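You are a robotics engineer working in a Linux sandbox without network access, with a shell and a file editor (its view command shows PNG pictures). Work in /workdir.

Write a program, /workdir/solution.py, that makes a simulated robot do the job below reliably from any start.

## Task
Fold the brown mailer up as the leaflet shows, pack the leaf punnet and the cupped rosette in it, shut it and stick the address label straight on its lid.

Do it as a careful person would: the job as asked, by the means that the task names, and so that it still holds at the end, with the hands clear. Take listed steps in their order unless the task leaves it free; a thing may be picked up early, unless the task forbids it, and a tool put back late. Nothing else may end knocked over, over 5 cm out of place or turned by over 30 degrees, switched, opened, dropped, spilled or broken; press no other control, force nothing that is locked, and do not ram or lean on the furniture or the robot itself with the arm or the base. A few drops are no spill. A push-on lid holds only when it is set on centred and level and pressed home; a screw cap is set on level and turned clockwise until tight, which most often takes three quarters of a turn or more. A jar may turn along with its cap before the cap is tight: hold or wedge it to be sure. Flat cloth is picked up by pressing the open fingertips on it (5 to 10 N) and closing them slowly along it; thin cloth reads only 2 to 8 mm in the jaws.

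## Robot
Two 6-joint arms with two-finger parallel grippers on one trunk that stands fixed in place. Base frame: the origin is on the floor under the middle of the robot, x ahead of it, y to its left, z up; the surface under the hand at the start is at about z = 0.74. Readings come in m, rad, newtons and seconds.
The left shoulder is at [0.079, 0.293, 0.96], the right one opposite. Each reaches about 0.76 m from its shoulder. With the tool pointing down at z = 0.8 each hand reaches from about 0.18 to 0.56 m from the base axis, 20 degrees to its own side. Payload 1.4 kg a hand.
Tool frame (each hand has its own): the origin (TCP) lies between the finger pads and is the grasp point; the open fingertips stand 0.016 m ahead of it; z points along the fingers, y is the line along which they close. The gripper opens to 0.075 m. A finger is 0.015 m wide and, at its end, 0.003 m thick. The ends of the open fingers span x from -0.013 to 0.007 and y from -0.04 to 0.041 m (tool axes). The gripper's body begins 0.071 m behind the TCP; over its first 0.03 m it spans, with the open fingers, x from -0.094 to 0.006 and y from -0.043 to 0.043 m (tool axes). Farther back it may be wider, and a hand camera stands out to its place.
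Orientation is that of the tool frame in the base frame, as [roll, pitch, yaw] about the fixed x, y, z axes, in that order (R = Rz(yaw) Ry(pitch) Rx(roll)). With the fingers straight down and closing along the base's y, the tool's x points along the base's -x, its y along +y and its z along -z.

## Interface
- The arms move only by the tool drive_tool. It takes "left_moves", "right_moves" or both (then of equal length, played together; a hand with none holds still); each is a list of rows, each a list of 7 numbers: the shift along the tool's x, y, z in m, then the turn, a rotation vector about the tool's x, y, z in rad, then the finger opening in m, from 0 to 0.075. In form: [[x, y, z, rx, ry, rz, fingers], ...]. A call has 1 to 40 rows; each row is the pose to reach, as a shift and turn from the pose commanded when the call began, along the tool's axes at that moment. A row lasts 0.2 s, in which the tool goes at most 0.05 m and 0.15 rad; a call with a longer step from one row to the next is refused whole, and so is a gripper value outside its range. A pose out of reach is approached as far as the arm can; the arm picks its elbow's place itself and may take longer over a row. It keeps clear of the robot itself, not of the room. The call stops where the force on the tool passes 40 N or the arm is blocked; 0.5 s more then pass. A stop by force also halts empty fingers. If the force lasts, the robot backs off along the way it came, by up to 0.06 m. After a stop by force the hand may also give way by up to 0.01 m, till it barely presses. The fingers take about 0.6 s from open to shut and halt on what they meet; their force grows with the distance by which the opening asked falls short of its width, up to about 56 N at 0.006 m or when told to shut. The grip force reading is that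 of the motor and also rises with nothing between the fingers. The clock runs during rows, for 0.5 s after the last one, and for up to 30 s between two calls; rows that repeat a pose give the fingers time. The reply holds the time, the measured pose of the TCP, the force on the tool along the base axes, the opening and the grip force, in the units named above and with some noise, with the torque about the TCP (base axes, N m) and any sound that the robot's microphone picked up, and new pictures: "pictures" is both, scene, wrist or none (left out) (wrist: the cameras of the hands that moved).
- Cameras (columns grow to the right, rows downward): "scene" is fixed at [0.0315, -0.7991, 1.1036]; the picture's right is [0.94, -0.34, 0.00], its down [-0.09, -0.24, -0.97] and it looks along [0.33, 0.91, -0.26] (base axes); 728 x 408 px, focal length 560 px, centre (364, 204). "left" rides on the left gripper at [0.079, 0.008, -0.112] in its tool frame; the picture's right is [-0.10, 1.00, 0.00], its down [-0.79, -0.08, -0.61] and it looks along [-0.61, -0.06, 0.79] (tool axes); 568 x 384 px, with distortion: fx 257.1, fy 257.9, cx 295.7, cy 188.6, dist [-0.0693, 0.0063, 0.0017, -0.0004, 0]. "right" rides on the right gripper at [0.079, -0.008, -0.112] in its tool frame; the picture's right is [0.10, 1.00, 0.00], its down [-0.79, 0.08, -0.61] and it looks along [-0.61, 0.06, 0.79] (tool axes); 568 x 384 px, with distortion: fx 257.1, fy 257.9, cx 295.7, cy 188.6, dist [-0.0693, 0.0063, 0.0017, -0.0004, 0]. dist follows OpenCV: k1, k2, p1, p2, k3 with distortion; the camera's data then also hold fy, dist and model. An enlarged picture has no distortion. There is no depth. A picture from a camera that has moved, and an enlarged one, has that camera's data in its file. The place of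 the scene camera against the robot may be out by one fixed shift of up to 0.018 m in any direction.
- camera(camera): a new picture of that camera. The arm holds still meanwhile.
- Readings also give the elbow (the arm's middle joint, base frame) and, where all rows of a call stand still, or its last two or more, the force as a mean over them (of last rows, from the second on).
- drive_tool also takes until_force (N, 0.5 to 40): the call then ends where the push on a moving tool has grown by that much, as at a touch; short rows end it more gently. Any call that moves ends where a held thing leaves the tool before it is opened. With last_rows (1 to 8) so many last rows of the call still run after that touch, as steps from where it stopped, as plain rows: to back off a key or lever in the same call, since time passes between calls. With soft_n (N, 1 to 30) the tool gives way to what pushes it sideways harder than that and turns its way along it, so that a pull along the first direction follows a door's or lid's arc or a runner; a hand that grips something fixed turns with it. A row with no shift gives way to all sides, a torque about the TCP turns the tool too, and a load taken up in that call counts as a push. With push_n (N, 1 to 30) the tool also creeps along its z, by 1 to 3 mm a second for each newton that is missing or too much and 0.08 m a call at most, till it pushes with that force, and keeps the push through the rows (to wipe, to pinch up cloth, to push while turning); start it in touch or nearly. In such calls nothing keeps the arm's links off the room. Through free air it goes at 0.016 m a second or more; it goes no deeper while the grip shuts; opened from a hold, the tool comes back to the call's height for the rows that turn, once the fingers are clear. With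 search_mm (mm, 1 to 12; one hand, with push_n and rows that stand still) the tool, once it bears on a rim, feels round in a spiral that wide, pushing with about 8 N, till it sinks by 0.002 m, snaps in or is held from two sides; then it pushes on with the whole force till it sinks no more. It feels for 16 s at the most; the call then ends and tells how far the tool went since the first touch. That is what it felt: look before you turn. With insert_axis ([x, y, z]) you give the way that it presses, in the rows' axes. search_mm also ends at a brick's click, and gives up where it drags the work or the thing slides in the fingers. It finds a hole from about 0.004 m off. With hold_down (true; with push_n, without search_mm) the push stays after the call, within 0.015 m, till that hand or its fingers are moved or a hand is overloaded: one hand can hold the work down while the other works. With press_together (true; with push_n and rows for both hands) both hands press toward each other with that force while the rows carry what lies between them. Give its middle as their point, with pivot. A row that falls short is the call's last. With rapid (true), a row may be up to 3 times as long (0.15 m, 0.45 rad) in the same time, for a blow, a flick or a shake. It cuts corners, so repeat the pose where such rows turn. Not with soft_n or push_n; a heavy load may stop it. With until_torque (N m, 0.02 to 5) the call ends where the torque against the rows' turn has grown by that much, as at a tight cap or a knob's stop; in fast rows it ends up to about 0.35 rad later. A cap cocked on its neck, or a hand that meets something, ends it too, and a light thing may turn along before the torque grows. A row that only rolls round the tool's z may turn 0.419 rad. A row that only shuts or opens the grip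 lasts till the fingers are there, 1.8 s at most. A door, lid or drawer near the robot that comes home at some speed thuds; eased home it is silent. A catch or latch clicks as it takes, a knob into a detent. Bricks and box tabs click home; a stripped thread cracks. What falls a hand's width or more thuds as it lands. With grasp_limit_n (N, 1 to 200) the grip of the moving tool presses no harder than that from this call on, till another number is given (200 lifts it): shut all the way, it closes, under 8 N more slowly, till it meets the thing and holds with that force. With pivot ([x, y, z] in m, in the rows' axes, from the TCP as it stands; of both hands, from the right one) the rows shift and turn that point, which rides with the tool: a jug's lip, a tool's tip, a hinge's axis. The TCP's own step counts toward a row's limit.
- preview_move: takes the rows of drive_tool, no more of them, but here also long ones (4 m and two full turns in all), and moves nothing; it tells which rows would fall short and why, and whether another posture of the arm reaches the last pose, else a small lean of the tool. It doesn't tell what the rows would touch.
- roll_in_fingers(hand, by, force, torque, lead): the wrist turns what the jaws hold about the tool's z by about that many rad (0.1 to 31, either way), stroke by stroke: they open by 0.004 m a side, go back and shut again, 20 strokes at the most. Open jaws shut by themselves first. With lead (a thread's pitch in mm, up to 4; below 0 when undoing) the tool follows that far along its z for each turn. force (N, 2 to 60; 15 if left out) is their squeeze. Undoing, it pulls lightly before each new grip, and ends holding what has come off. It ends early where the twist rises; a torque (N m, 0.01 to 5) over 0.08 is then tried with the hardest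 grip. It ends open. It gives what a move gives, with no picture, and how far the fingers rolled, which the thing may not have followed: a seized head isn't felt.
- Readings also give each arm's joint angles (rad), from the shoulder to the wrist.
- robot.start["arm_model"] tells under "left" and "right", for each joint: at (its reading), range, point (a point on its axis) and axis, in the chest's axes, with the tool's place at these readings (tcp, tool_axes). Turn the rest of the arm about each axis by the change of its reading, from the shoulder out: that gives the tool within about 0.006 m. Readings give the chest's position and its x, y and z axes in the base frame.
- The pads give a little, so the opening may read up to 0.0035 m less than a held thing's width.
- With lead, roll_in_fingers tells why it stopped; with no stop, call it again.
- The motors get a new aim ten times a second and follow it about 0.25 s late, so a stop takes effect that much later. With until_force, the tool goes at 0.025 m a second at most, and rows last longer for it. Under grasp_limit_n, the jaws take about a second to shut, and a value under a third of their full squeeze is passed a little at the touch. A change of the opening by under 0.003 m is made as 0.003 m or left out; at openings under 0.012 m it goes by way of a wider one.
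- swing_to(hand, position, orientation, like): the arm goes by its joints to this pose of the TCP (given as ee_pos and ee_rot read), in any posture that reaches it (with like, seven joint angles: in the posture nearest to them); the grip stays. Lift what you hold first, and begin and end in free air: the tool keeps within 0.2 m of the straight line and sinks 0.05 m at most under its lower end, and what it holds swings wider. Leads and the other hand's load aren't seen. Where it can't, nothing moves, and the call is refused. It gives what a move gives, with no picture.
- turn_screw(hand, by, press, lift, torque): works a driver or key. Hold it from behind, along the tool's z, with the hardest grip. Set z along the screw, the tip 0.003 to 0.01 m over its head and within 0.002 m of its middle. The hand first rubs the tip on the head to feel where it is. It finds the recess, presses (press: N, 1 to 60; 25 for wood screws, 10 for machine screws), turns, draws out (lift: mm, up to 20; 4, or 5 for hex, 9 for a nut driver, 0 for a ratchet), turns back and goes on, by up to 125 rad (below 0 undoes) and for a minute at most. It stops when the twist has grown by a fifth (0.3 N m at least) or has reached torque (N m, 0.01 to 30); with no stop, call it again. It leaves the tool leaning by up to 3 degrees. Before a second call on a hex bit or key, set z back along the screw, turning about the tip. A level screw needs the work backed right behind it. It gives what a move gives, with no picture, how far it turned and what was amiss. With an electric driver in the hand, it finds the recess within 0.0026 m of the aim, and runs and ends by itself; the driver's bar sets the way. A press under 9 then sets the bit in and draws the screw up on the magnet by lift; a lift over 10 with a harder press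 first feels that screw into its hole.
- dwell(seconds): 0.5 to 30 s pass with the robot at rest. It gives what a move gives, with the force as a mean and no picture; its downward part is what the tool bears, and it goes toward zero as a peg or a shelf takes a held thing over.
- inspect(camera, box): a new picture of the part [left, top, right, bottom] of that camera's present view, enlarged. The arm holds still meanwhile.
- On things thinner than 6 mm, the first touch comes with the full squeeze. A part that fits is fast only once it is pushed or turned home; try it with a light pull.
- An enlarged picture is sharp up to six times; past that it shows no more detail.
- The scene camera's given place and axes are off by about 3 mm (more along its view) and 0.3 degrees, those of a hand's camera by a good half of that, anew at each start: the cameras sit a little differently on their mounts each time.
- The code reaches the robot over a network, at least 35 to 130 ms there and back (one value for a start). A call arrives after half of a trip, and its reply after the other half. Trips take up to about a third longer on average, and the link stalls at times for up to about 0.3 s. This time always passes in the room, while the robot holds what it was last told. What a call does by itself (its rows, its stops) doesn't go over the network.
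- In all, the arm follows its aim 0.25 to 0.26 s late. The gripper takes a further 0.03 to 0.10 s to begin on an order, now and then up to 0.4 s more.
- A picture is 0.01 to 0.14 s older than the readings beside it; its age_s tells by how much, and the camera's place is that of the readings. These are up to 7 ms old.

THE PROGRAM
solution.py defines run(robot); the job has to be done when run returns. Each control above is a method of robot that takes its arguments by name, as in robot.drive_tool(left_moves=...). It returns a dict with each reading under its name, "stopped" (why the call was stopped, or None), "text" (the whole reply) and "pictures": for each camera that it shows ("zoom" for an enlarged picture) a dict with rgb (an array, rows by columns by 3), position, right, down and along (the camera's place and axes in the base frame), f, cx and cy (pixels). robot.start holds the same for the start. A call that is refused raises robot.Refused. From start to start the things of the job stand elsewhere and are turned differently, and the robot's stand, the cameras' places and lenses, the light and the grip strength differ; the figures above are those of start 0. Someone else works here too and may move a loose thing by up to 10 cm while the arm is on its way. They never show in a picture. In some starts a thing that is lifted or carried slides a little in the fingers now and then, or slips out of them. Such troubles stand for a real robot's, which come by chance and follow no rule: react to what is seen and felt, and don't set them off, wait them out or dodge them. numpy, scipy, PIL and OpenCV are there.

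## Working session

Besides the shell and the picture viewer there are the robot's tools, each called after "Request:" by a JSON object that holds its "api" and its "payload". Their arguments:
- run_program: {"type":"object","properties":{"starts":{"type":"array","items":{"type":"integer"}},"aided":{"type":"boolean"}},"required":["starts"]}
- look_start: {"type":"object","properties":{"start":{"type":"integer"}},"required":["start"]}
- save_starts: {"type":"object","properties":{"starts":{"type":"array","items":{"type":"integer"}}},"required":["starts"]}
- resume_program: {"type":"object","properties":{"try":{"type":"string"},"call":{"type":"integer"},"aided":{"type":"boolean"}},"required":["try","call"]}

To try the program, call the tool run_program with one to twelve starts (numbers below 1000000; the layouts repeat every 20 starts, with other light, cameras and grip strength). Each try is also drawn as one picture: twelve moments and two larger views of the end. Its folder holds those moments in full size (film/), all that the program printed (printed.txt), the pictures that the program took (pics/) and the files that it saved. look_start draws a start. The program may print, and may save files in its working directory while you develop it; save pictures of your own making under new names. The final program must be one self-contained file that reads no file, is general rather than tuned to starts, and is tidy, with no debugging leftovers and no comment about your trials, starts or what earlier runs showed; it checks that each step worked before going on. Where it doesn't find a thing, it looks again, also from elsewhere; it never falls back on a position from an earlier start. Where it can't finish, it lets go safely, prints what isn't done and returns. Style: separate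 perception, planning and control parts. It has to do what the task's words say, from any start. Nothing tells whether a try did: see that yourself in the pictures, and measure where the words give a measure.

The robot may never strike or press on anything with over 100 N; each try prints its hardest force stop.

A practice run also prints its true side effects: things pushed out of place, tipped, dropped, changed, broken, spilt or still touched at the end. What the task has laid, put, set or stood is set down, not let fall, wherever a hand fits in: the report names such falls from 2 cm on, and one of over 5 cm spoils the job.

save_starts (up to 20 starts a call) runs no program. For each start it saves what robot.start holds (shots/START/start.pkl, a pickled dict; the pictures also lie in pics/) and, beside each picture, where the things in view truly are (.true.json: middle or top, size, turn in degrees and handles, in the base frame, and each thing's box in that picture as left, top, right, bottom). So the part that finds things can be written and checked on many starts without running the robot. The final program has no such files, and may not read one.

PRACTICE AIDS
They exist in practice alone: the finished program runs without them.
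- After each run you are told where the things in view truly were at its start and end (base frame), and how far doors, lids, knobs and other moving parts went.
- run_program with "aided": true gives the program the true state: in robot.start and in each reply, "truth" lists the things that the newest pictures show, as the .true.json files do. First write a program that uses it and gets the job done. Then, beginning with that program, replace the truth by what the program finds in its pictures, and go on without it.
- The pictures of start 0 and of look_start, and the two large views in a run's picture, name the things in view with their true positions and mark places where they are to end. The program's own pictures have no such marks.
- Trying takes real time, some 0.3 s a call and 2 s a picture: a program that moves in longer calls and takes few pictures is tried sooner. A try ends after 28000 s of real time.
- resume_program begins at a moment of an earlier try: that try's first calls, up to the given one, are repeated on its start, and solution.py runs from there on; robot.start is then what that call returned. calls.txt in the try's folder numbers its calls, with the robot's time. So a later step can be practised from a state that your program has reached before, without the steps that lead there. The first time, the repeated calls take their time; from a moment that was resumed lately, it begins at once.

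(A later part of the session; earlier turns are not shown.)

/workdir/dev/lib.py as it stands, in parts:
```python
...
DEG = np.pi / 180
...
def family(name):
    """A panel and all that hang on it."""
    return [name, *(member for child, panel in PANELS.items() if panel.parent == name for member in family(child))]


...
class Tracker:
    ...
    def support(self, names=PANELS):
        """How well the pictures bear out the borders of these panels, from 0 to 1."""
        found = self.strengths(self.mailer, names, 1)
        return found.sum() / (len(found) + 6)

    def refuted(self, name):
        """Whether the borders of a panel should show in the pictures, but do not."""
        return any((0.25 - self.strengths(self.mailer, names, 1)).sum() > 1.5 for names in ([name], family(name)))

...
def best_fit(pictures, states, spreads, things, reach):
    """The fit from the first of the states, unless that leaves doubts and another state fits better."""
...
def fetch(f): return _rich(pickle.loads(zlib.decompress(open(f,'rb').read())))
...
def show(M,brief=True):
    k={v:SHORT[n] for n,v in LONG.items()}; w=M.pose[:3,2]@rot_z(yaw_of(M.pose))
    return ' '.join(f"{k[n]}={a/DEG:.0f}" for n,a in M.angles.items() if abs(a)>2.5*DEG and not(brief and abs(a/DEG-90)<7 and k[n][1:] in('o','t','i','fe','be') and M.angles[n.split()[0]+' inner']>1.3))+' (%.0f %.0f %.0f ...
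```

```bash
cd /workdir/dev; for n in 73 74 75 76 77 78 79 80 81 83; do echo "== $n: $(grep -E '^#[0-9]+ ' ../runs/126_start$n/dev.txt | awk '{print $2}' | uniq -c | awk '{printf "%s%s ", $2, ($1>1?"x"$1:"")}')"; grep -E "flat w|loose label" ../runs/126_start$n/dev.txt | awk '{printf "%s | ", ($1=="flat"? $2" "$4 : $6" "$7" "$8" "$9)}'; echo; done; tail -qn1 ../runs/126_start*/dev.txt; ls ../runs/ | grep 126
```

```text
== 73: scoop sweep set_back fold_sides set_earx2 curl roll set_earx2 curl straighten_lid roll pack put_inx2 set_wingx2 bend_flap tuck_flap stick_label end 
w8.5 -0.2 | w8.7 0.3 | w8.5 -1.1 | w8.6 -0.3 | r=0.48 (396 -21 -109) | r=0.62 (390 -20 -110) | 
== 74: scoop sweep set_back fold_sides set_earx2 curl roll set_earx2 curl straighten_lid roll pack put_inx2 set_wingx2 bend_flap tuck_flap stick_label end 
w8.4 -1.5 | w8.7 1.0 | r=0.50 (385 -25 -101) | r=0.60 (376 -27 -102) | 
== 75: scoop sweep set_back fold_sides set_earx2 curl roll set_earx2 curl straighten_lid roll pack put_inx3 set_wingx2 bend_flapx2 tuck_flap stick_label end 
w8.6 1.0 | w8.6 -1.1 | w8.6 -0.2 | w8.8 -0.1 | r=0.46 (374 -17 -105) | r=0.63 (370 -23 -107) | 
== 76: scoop sweepx2 set_back fold_sides set_earx3 curl roll set_earx2 curl straighten_lid roll pack put_inx4 set_wingx2 bend_flap tuck_flap knock stick_labelx6 giveup end 
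w8.6 0.0 | w8.6 -0.8 | w8.3 1.3 | 
== 77: scoop sweep set_back fold_sides set_earx3 curl roll set_earx2 curl straighten_lid roll pack put_inx2 set_wingx2 bend_flap tuck_flap stick_label end 
w8.4 0.6 | w8.6 0.4 | w8.6 -0.2 | r=0.49 (388 -15 -101) | r=0.60 (386 -21 -103) | 
== 78: scoop sweep set_back fold_sides set_earx2 curl roll set_earx2 curl straighten_lid roll pack put_inx6 giveup end 
w8.6 0.4 | w8.6 -1.0 | w8.4 1.0 | w8.6 0.7 | 
== 79: scoopx2 sweep set_back fold_sides set_earx2 curl roll set_earx2 curl straighten_lid roll pack put_inx2 set_wingx2 bend_flap tuck_flap stick_label end 
w8.4 0.8 | w8.4 -0.4 | w8.8 1.6 | r=0.51 (382 -30 -101) | r=0.59 (378 -31 -104) | 
== 80: scoop sweep set_back fold_sides set_earx2 curl roll set_earx2 curl straighten_lid roll pack put_inx2 set_wingx2 bend_flap tuck_flap stick_label end 
w8.6 -0.0 | w8.6 -0.7 | w8.4 0.7 | w8.6 0.2 | w8.6 0.3 | r=0.42 (395 -45 -74) | r=0.57 (393 -50 -79) | 
== 81: scoop sweep set_back fold_sides set_earx2 curl roll set_earx2 curl straighten_lid roll pack put_inx2 set_wingx2 bend_flap tuck_flap stick_label end 
w8.5 -0.5 | w8.7 1.5 | w8.5 -1.0 | w8.7 -0.4 | r=0.44 (377 -31 -103) | r=0.58 (374 -28 -103) | 
== 83: scoop sweep set_back fold_sides set_earx4 curl roll set_earx2 curl straighten_lid curl roll pack put_inx2 set_wingx2 bend_flap tuck_flap stick_label end 
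w10.8 1.1 | w10.6 -2.6 | w9.9 -5.2 | w8.5 -0.4 | w8.7 0.5 | r=0.47 (380 -12 -100) | r=0.60 (378 -12 -100) | 
  #285 left stroke on left inner cost 4.2 
#721 end real 5382 t=2332
#740 end real 5371 t=2324
#828 end real 5245 t=2565
#895 end real 5527 t=2764
#767 end real 5186 t=2417
#741 end real 5159 t=2380
#818 end real 5471 t=2526
#726 end real 5134 t=2371
#728 end real 5368 t=2312
  #220 right stroke on right inner cost 3.1 
#782 end real 5770 t=2668
126_start72
126_start73
126_start74
126_start75
126_start76
126_start77
126_start78
126_start79
126_start80
126_start81
126_start82
126_start83
```

```bash
cd /workdir/runs; for n in 72 82; do ls -la --time-style=full-iso 126_start$n | grep -v "tr_\|lk_\|ck_" ; tail -5 126_start$n/dev.txt | cut -c1-200; cat 126_start$n/printed.txt; tail -3 126_start$n/calls.txt; done; cd ../dev; cat lg.py; python3 lg.py 126_start72 280 300 | cut -c1-200;  python3 lg.py 126_start82 214 240 | cut -c1-200
```

```text
total 20216
drwxr-xr-x   4 agent agent    4096 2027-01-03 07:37:20.438015112 +0000 .
drwxr-xr-x 190 agent agent    4096 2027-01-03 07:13:42.161955292 +0000 ..
drwxr-xr-x   2 agent agent   20480 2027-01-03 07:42:00.192283435 +0000 .link
-rw-r--r--   1 agent agent    3155 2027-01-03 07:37:35.494015747 +0000 dev.txt
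-rw-r--r--   1 agent agent  204023 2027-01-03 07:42:00.222026913 +0000 log.txt
drwxr-xr-x   2 agent agent    4096 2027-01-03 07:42:00.192174105 +0000 pics
-rw-r--r--   1 agent agent     153 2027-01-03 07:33:43.746005972 +0000 printed.txt
-rw-r--r--   1 agent agent  176007 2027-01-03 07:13:18.636130393 +0000 solution.py
  #265 bring right (415 -80 -80)
  #265 right stroke on base cost 0.8 
  !! 271 stopped in row 2 (right hand): the held thing left the tool; the commanded pose is now the measured one []
  #282 track l2 s=0.49 F=90 B=81 L=4 lfe=98 lbe=94 rbe=-13 (411 -84 -0 -80.4) |    
  #285 left stroke on left inner cost 4.2 
the left back ear fold: the front wall is not between the fingers; looking again
the left wall: the front wall is not between the fingers; looking again
total 15388
drwxr-xr-x   4 agent agent    4096 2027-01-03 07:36:59.634014235 +0000 .
drwxr-xr-x 190 agent agent    4096 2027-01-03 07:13:42.161955292 +0000 ..
drwxr-xr-x   2 agent agent   16384 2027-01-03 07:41:21.906025297 +0000 .link
-rw-r--r--   1 agent agent    1997 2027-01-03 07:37:11.938014754 +0000 dev.txt
-rw-r--r--   1 agent agent  155973 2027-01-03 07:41:21.910025297 +0000 log.txt
drwxr-xr-x   2 agent agent    4096 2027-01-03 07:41:21.896493173 +0000 pics
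-rw-r--r--   1 agent agent       0 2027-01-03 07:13:42.020676569 +0000 printed.txt
-rw-r--r--   1 agent agent  176007 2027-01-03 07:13:41.673625590 +0000 solution.py
#209 curl right t=640
  site (428 20 -100) 7.3
  #209 bring left (428 20 -100)
  #217 track r2 s=0.52 F=89 B=85 L=5 lbe=-13 rfe=93 rbe=95 (431 18 0 -101.2) |    
  #220 right stroke on right inner cost 3.1 
import sys,re
# lg.py run a b : concise view of the calls a..b
t=open(f'/workdir/runs/{sys.argv[1]}/log.txt').read(); a,b=int(sys.argv[2]),int(sys.argv[3])
for m in re.finditer(r'^#(\d+) (.*?)(?=^#\d+ |\Z)',t,re.S|re.M):
    if a<=int(m[1])<=b:
        L=m[2].split('\n'); d=dict(l.split(': ',1) for l in L[1:] if ': ' in l)
        hs=[h for h in('left','right') if h+'_moves' in L[0] or len(sys.argv)>4]
        f=lambda k,s=1000:','.join('%.0f'%(x*s) for x in eval(d[k])) if k in d else ''
        print(m[1],L[0].replace('drive_tool ','').replace('_moves','').replace("'",'')[:50],*[f"| {h[0]} {f(h+'_ee_pos')} F {f(h+'_contact_force',1)} w{float(d.get(h+'_grip_width',0))*1000:.1f} g{d.get(h+'_grip_force')}" for h in hs],*[l[:90] for l in L[1:] if re.search('heard|stopped|short',l)])
280 {left: 21} | l 355,-27,967 F -1,3,0 w38.5 g0.0
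281 inspect {camera: left, box: 4}
282 inspect {camera: scene, box: 4}
283 {right: 6} | r 382,-144,829 F -0,0,-1 w2.5 g55.8
284 {right: 2} | r 382,-142,829 F 3,-1,-1 w2.5 g56.2
285 {right: 2} | r 378,-142,826 F 1,-1,1 w2.5 g56.5
286 {left: 3} | l 355,-28,966 F -2,3,-1 w0.0 g43.2
287 {left: 40} | l 340,146,764 F -2,-0,-0 w0.0 g43.6
288 {left: 2} | l 338,146,763 F -1,1,2 w0.0 g42.9
289 {left: 5} | l 340,125,756 F -1,1,2 w0.0 g43.3
290 {right: 7} | r 378,-142,803 F -0,-4,4 w2.5 g55.9
291 {right: 5} | r 378,-145,794 F -0,-3,19 w2.5 g55.8
292 {left: 22} | l 391,1,860 F -2,3,1 w0.0 g43.1
293 {left: 15} | l 395,-39,816 F 2,0,4 w0.0 g42.9
294 dwell {seconds: 6}
295 {left: 15} | l 367,64,857 F 2,-1,-0 w0.0 g43.1
296 {left: 17} | l 410,27,927 F -4,1,-1 w0.0 g42.7
297 inspect {camera: left, box: 4}
298 inspect {camera: scene, box: 4}
299 {left: 8} | l 408,28,925 F -3,1,-1 w0.0 g42.9
300 inspect {camera: left, box: 4}
214 {left: 5} | l 394,64,797 F -0,-2,19 w2.5 g56.6
215 {right: 20} | r 370,-69,956 F -3,-2,-1 w37.8 g0.1
216 inspect {camera: right, box: 4}
217 inspect {camera: scene, box: 4}
218 {left: 6} | l 401,60,834 F -0,-1,-2 w2.5 g57.1
219 {left: 2} | l 397,59,833 F -2,2,1 w2.5 g56.9
220 {left: 2} | l 394,58,830 F 0,-0,2 w2.5 g56.7
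221 {right: 3} | r 372,-67,956 F -2,-2,-1 w0.0 g44.2
222 {right: 19} | r 338,-217,759 F -0,-0,1 w0.0 g43.8
223 {right: 2} | r 337,-216,760 F -2,0,2 w0.0 g43.6
224 {right: 5} | r 340,-194,753 F -1,-3,2 w0.0 g43.3
225 {left: 7} | l 394,62,804 F 0,4,4 w2.5 g56.9
226 {left: 5} | l 392,66,797 F 1,2,20 w2.5 g57.3
227 {right: 22} | r 401,-81,848 F -4,-2,2 w0.0 g43.4
228 {right: 15} | r 404,-41,804 F -3,-2,3 w0.0 g43.5
229 dwell {seconds: 6}
230 {right: 15} | r 371,-141,848 F 2,1,-0 w0.0 g43.7
231 {right: 11} | r 395,-113,976 F -3,-0,-1 w0.0 g43.7
232 inspect {camera: right, box: 4}
233 inspect {camera: scene, box: 4}
234 {right: 10} | r 423,-134,894 F -1,1,1 w0.0 g44.1
235 inspect {camera: right, box: 4}
236 {right: 19} | r 385,-34,940 F 0,-1,1 w0.0 g44.5
237 inspect {camera: right, box: 4}
238 {right: 31} | r 401,-46,998 F 2,2,2 w0.0 g43.8
239 inspect {camera: right, box: 4}tail: cannot open '126_start72/calls.txt' for reading: No such file or directory
tail: cannot open '126_start82/calls.txt' for reading: No such file or directory
```

```bash
cd /workdir/runs; for n in 72 82; do grep -E '^#[0-9]+ ' 126_start$n/log.txt | tail -2; tail -n 4 126_start$n/log.txt | cut -c1-250; ls -la --time-style=full-iso 126_start$n/pics | tail -n 4; done; for n in 73 74 75 77 80 81; do grep -A3 -E '^#[0-9]+ curl' 126_start$n/dev.txt >/dev/null; ls -la --time-style=+%T 126_start$n | grep ck_ | awk '{printf "%s %s  ", substr($7,4,4),$6}' | cut -c1-200; echo; done
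```

```text
#303 drive_tool {'left_moves': 13}
#304 inspect {'camera': 'left', 'box': 4}
chest position: [-0.0002, 0.0001, 0.96]
chest axes: [[1.0, 0.0, 0.0003], [0.0, 1.0, -0.0001], [-0.0003, 0.0001, 1.0]]
#304 inspect {'camera': 'left', 'box': 4}
1.40 times; it has an f, cx and cy of its own
-rw-r--r-- 1 agent agent    199 1970-01-01 00:00:00.000000000 +0000 348_zoom.json
-rw-r--r-- 1 agent agent 311388 1970-01-01 00:00:00.000000000 +0000 348_zoom.png
-rw-r--r-- 1 agent agent    200 1970-01-01 00:00:00.000000000 +0000 350_zoom.json
-rw-r--r-- 1 agent agent 316608 1970-01-01 00:00:00.000000000 +0000 350_zoom.png
#238 drive_tool {'right_moves': 31}
#239 inspect {'camera': 'right', 'box': 4}
chest position: [-0.0001, -0.0002, 0.9599]
chest axes: [[1.0, 0.0, 0.0003], [0.0, 1.0, 0.0], [-0.0003, 0.0, 1.0]]
#239 inspect {'camera': 'right', 'box': 4}
1.84 times; it has an f, cx and cy of its own
-rw-r--r-- 1 agent agent    198 1970-01-01 00:00:00.000000000 +0000 279_zoom.json
-rw-r--r-- 1 agent agent 312363 1970-01-01 00:00:00.000000000 +0000 279_zoom.png
-rw-r--r-- 1 agent agent    199 1970-01-01 00:00:00.000000000 +0000 282_zoom.json
-rw-r--r-- 1 agent agent 305532 1970-01-01 00:00:00.000000000 +0000 282_zoom.png
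0067 07:16:01  0113 07:19:29  0161 07:24:23  0183 07:26:15  0186 07:31:04  0218 07:34:24  0231 07:35:49  0262 07:59:46  0312 08:06:18  0344 08:09:16  0357 08:10:54  0386 08:17:10  0420 08:23:03  0437 

0069 07:15:46  0114 07:19:16  0158 07:24:10  0180 07:26:01  0183 07:30:48  0214 07:33:50  0229 07:35:22  0260 07:59:09  0310 08:05:35  0340 08:08:25  0357 08:10:07  0366 08:11:39  0397 08:17:17  0427 

0067 07:15:51  0108 07:19:00  0154 07:23:33  0178 07:24:58  0181 07:29:34  0229 07:33:39  0242 07:34:56  0274 07:57:48  0334 08:04:08  0365 08:07:10  0377 08:08:24  0386 08:09:45  0417 08:13:53  0447 

0067 07:15:30  0110 07:19:04  0152 07:23:38  0176 07:24:59  0179 07:29:41  0213 07:33:03  0229 07:34:50  0244 07:36:14  0294 07:59:42  0345 08:05:14  0379 08:08:34  0396 08:10:12  0427 08:15:24  0458 

0067 07:15:27  0108 07:18:42  0150 07:23:12  0174 07:24:39  0177 07:29:55  0205 07:33:09  0218 07:34:27  0252 07:41:13  0305 08:03:17  0335 08:06:15  0350 08:07:39  0359 08:08:53  0391 08:13:29  0432 

0065 07:15:42  0111 07:19:37  0150 07:23:53  0174 07:25:25  0177 07:31:02  0208 07:33:52  0219 07:35:04  0252 07:58:58  0306 08:04:39  0337 08:07:40  0352 08:09:09  0361 08:10:22  0392 08:17:14  0430 
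```

```bash
cd /workdir/dev; cat > q54.py <<'EOF'
from lib import *
import sys,time,resource,cProfile,pstats
print('base',resource.getrusage(0).ru_maxrss//1024)
for c in sys.argv[1:]:
    pics,states,spreads,things,reach,t,seen=fetch('/workdir/runs/126_start73/tr_%04d.pkz'%int(c))
    for p in pics: p.depth=p.depth.astype(np.float32)
    pr=cProfile.Profile(); t=time.time(); pr.enable(); tr=best_fit(pics,states,spreads,things,reach); pr.disable()
    print(c,len(pics),len(states),'%.1f s'%(time.time()-t),resource.getrusage(0).ru_maxrss//1024,show(tr.mailer),{n:(round(tr.doubt[n]/DEG,1),round(tr.support(family(n)),2)) for n in tr.loose},[n for n in tr.free if tr.refuted(n)])
pstats.Stats(pr).sort_stats('cumtime').print_stats(28)
EOF
OMP_NUM_THREADS=1 OPENBLAS_NUM_THREADS=1 python3 q54.py 429 277 312 262 | cut -c1-260; cat ../src/b_box.py | sed -n 45,97p; env | grep -i thread
```

```text
base 458
429 2 1 0.3 s 458 F=90 B=90 (378 0 0 -99.3) {} []
277 5 1 2.8 s 458 F=90 B=87 lbe=-11 ro=51 rt=45 ri=12 rfe=95 rbe=94 (413 62 -1 -105.9) {'back': (np.float64(0.3), np.float64(0.53)), 'lid': (np.float64(0.5), np.float64(0.5)), 'right outer': (np.float64(0.2), np.float64(0.55)), 'right top': (np.float64(2.3), n
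312 5 2 8.1 s 458 F=89 B=89 lbe=-11 ri=100 (414 62 -1 -105.5) {'back': (np.float64(0.4), np.float64(0.52)), 'right outer': (np.float64(0.2), np.float64(0.56)), 'right top': (np.float64(3.2), np.float64(0.51)), 'right inner': (np.float64(3.3), np.float64(0.58))
262 5 3 24.1 s 458 F=90 B=83 lbe=-11 ro=52 rt=45 ri=11 rfe=96 rbe=94 (413 62 -1 -105.4) {'back': (np.float64(0.3), np.float64(0.52)), 'right outer': (np.float64(0.2), np.float64(0.55)), 'right top': (np.float64(4.3), np.float64(0.58)), 'right inner': (np.float
         22923535 function calls (22922470 primitive calls) in 24.097 seconds

   Ordered by: cumulative time
   List reduced from 221 to 28 due to restriction <28>

   ncalls  tottime  percall  cumtime  percall filename:lineno(function)
        1    0.000    0.000   24.097   24.097 /workdir/dev/lib.py:1023(best_fit)
        3    0.000    0.000   23.170    7.723 /workdir/dev/lib.py:915(fit)
        9    0.002    0.000   21.846    2.427 /workdir/dev/lib.py:967(_with_angles)
     2665    0.099    0.000   20.549    0.008 /workdir/dev/lib.py:929(strengths)
    13980    0.554    0.000   19.322    0.001 /workdir/dev/lib.py:881(visible)
  269/221    0.002    0.000   19.086    0.086 {built-in method builtins.max}
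       92    0.004    0.000   18.915    0.206 /workdir/dev/lib.py:978(_find_angle)
     2454    0.015    0.000   18.896    0.008 /workdir/dev/lib.py:986(<lambda>)
    13980    6.811    0.000    9.727    0.001 /workdir/dev/lib.py:290(cover)
    19595    0.452    0.000    4.769    0.000 /workdir/dev/lib.py:393(poses)
   333115    0.824    0.000    4.313    0.000 /workdir/dev/lib.py:328(fold)
    13980    0.697    0.000    3.486    0.000 /workdir/dev/lib.py:270(__init__)
    13980    0.037    0.000    3.468    0.000 /workdir/dev/lib.py:400(boxes)
      128    0.196    0.002    2.773    0.022 /workdir/dev/lib.py:993(_polish)
     5615    0.669    0.000    2.044    0.000 /workdir/dev/lib.py:858(borders)
   336059    0.168    0.000    1.798    0.000 /workdir/dev/lib.py:47(from_rotvec)
   336068    0.773    0.000    1.721    0.000 /workdir/dev/lib.py:55(pose)
   336059    1.523    0.000    1.523    0.000 {Rodrigues}
    13980    0.266    0.000    1.520    0.000 /workdir/dev/lib.py:510(sees)
   718992    1.499    0.000    1.499    0.000 {method 'reduce' of 'numpy.ufunc' objects}
       80    0.000    0.000    1.181    0.015 /workdir/dev/lib.py:942(refuted)
   104/69    0.000    0.000    1.180    0.017 {built-in method builtins.any}
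      237    0.001    0.000    1.180    0.005 /workdir/dev/lib.py:944(<genexpr>)
    27960    0.137    0.000    0.966    0.000 /workdir/dev/lib.py:525(sample)
    13980    0.200    0.000    0.961    0.000 /workdir/dev/lib.py:891(place)


            ("front ear", "front", 80, [(80, -53.3), (80, -110.2), (100.3, -109.3), (125.1, -94.6), (125.1, -56.9),
                                        (121.3, -53.3)]),
            ("back ear", "back", 80, [(80, 53.3), (121.3, 53.3), (125.1, 56.9), (125.1, 94.6), (100.3, 109.3),
                                      (80, 110.2)]),
            ("wing", "lid", 72.2, [(72.2, 116.4), (81, 117.1), (90.6, 120.7), (106, 131.8), (126.3, 155.8),
                                   (126.3, 182.1), (72.2, 201.4)])):
        PANELS[f"{side_name} {part}"] = Panel(holder, place, (side_sign, 0), [(side_sign * u, v) for u, v in corners])
CREASES = list(PANELS)[1:]


def family(name):
    """A panel and all that hang on it."""
    return [name, *(member for child, panel in PANELS.items() if panel.parent == name for member in family(child))]


def side_parts(side):
    return family(side + " outer")


class Mailer:
    """Where the mailer is, and how far each crease is folded."""

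    def __init__(self, T, angles=None):
        self.pose = T
        self.angles = {name: 0.0 for name in PANELS} | (angles or {})

    def folded(self, **degrees):
        return Mailer(self.pose, self.angles | {name: angle * DEG for name, angle in degrees.items()})

    def placed(self, T):
        return Mailer(T, self.angles)

    def site(self):
        """Its pose without any tilt."""
        return level_pose(*self.pose[:2, 3], TABLE_TOP + CARD / 2, yaw_of(self.pose))

    def degrees(self, name):
        return self.angles[name] / DEG

    def toward(self, other, t):
        angles = {name: a + t * (other.angles[name] - a) for name, a in self.angles.items()}
        return Mailer(blend(self.pose, other.pose, t, np.zeros(3)), angles)

    def poses(self):
        """For each panel, what takes its points from the flat blank to the base frame."""
        poses = {None: self.pose}
        for name, panel in PANELS.items():
            poses[name] = poses[panel.parent] @ panel.fold(self.angles[name])
        return poses

    def boxes(self):
        poses = self.poses()
        return {name: (poses[name], panel.slab) for name, panel in PANELS.items()}
```

```bash
cd /workdir/dev; sed -n 1,36p ../runs/126_start76/dev.txt | cut -c1-150; echo; sed -n 1,75p ../runs/126_start83/dev.txt | grep -v "spring\|cost [0-9]\.[0-9]" | cut -c1-150; echo;  sed -n 1,16p ../runs/126_start79/dev.txt | cut -c1-150
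```

```text
  #51 look leaflet 0.35 r=0.64 (572 -155 -101)
  #53 look rosette 0.27 r=0.41 (457 305 -180)
  #55 look rosette 0.01 r=0.54 (457 305 -96)
  #57 look punnet 0.27 r=0.34 (411 216 -26)
  #59 look punnet 0.01 r=0.40 (412 215 -27)
  #61 look label 0.27 r=0.33 (330 -428 -81)
  #63 look label 0.01 r=0.48 (328 -429 -82)
  #65 look board 0.06 r=0.25 (434 264 -26)
#65 scoop  t=178
  site (290 -60 -65) 9.0
  site (302 -60 -100) 8.0
  #65 left stroke on base cost 1.8 
  #77 track r5 s=0.62  (289 -107 -0 -85.5) |    
  #77 right stroke on right wing cost 7.7 
  #99 track r3 s=0.56 B=34 lo=-44 (289 -107 -1 -85.5) |    
#99 sweep  t=277
  site (340 -0 -85) 12.6
  site (340 -80 -95) 476.3
  #120 track l3 s=0.60 B=32 (331 -22 -0 -83.7) |    
  #132 track l2 s=0.60 B=31 (336 -8 -0 -83.5) |    
  #144 track l2 s=0.60 B=31 (336 -6 -0 -83.6) |    
  #156 track l2 s=0.60 B=31 (336 -6 -0 -83.6) |    
  TROUBLE the mailer could not be dragged to where there is room
  #165 track r3 s=0.61 B=31 (336 -7 -1 -83.5) |    
#169 sweep  t=489
  site (340 -60 -80) 13.0
  site (340 -100 -95) 14.7
  #184 track l2 s=0.61 B=31 (340 -90 -0 -80.3) |    
  #197 track l2 s=0.61 B=31 (341 -65 -0 -80.3) |    
  #197 right stroke on back cost 4.0 
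  #199 left stroke on front cost 7.3 
  #211 right stroke on right inner cost 0.1 
  #219 track l3 s=0.54 F=49 B=28 (341 -65 -0 -80.6) |    
#219 set_back  t=633
  #219 left stroke on back cost 1.5 
  #242 track l3 s=0.50 F=49 B=88 lbe=-12 rbe=-12 (341 -65 -0 -80.4) |    

  #56 look leaflet 0.35 r=0.54 (671 -201 -99)
  #58 look rosette 0.27 r=0.41 (422 256 -177)
  #60 look rosette 0.01 r=0.54 (422 255 -68)
  #62 look punnet 0.27 r=0.22 (509 305 120)
  #64 look punnet 0.01 r=0.40 (508 305 119)
  #66 look label 0.27 r=0.31 (467 -355 -100)
  #68 look label 0.01 r=0.39 (468 -356 -100)
  #70 look board 0.06 r=0.28 (463 284 119)
#70 scoop  t=207
  site (290 -0 -75) 8.5
  site (315 -60 -110) 8.1
  #84 track r2 s=0.64  (329 -55 -0 -111.3) |    
  #89 track r2 s=0.64  (329 -54 -0 -111.4) |    
  #111 track r3 s=0.56 B=35 (330 -55 -1 -111.6) |    
#111 sweep  t=327
  site (353 -20 -80) 10.6
  site (340 -60 -95) 11.6
  #129 track l2 s=0.58 B=34 (338 -55 -1 -100.3) |    
  #142 track l2 s=0.61 B=33 (359 -22 -1 -83.4) |    
  #166 track l2 s=0.53 F=52 B=28 (359 -22 -0 -83.4) |    
#166 set_back  t=487
  #188 track l3 s=0.50 F=51 B=87 lbe=-11 rbe=-11 (359 -22 -1 -83.4) |    
#188 fold_sides  t=544
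  site (378 -60 -85) 10.9
  site (415 -40 -70) 8.3
  site (340 20 -80) 11.6
  site (428 -80 -105) 7.0
#191 set_ear left back t=555
  site (378 -60 -85) 10.9
  #191 bring right (378 -60 -85)
  #206 track l2 s=0.51 F=90 B=82 lbe=-11 rbe=-11 (371 -62 -0 -85.2) |    
  #206 left stroke on left back ear cost 14.6 {'left wing': 4}
  #219 track l3 s=0.48 F=89 B=87 lbe=17 rbe=-11 (367 -60 -0 -83.4) |    
#219 set_ear left back t=663
  site (390 -60 -85) 10.6
  #234 track l3 s=0.51 F=89 B=86 rbe=-12 (369 -62 -1 -84.9) |    
#234 set_ear left back t=718
  site (390 -60 -85) 10.5
  !! 242 stopped in row 7 (left hand): the held thing left the tool; the commanded pose is now the measured one []
  #248 track l2 s=0.52 F=89 B=87 lbe=94 rbe=-11 (370 -63 -0 -85.2) |    
#248 set_ear left front t=770
  #261 track l2 s=0.49 F=90 B=86 lfe=96 lbe=94 rbe=-12 (372 -63 -0 -85.5) |    
#261 curl left t=810
  site (428 -60 -70) 8.0
  #261 bring right (428 -60 -70)
  #270 track l2 s=0.52 F=89 B=84 lfe=96 lbe=94 rbe=-12 (429 -59 -0 -69.4) |    
  #290 track l5 s=0.50 F=89 B=83 lo=52 lt=46 li=9 lfe=96 lbe=94 rbe=-11 (429 -59 -1 -69.8) |    
#290 roll left t=986
  #309 track l5 s=0.50 F=90 B=87 lo=51 lt=46 li=9 lfe=96 lbe=94 rbe=-11 (429 -59 -1 -69.7) |    
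  flat w10.8 moved 1.1 calls 1
  flat w10.6 moved -2.6 calls 1
  flat w9.9 moved -5.2 calls 1
  ~~ 334 heard: click
  #350 track l5 s=0.52 F=89 B=88 rbe=-11 (425 -52 -1 -70.3) |    
#350 set_ear right back t=1164
  site (403 40 -100) 10.3

  #52 look leaflet 0.35 r=0.55 (648 -55 -71)
  #54 look rosette 0.27 r=0.28 (342 257 176)
  #56 look rosette 0.01 r=0.56 (342 257 -128)
  #58 look punnet 0.27 r=0.22 (393 172 30)
  #60 look punnet 0.01 r=0.45 (392 171 30)
  #62 look label 0.27 r=0.34 (408 -416 -115)
  #64 look label 0.01 r=0.49 (409 -415 -115)
  #66 look board 0.06 r=0.21 (369 219 30)
#66 scoop  t=197
  site (290 -100 -65) 10.6
  site (302 -120 -90) 8.0
  #88 track r5 s=0.19  (291 -107 -0 -81.6) |   the mailer is not where it was expected 
  TROUBLE the mailer is not where it was expected
  #99 track r4 s=0.58 lw=-28 (305 -123 -0 -76.0) |    
#103 scoop  t=311
  site (302 -80 -65) 19.2
```

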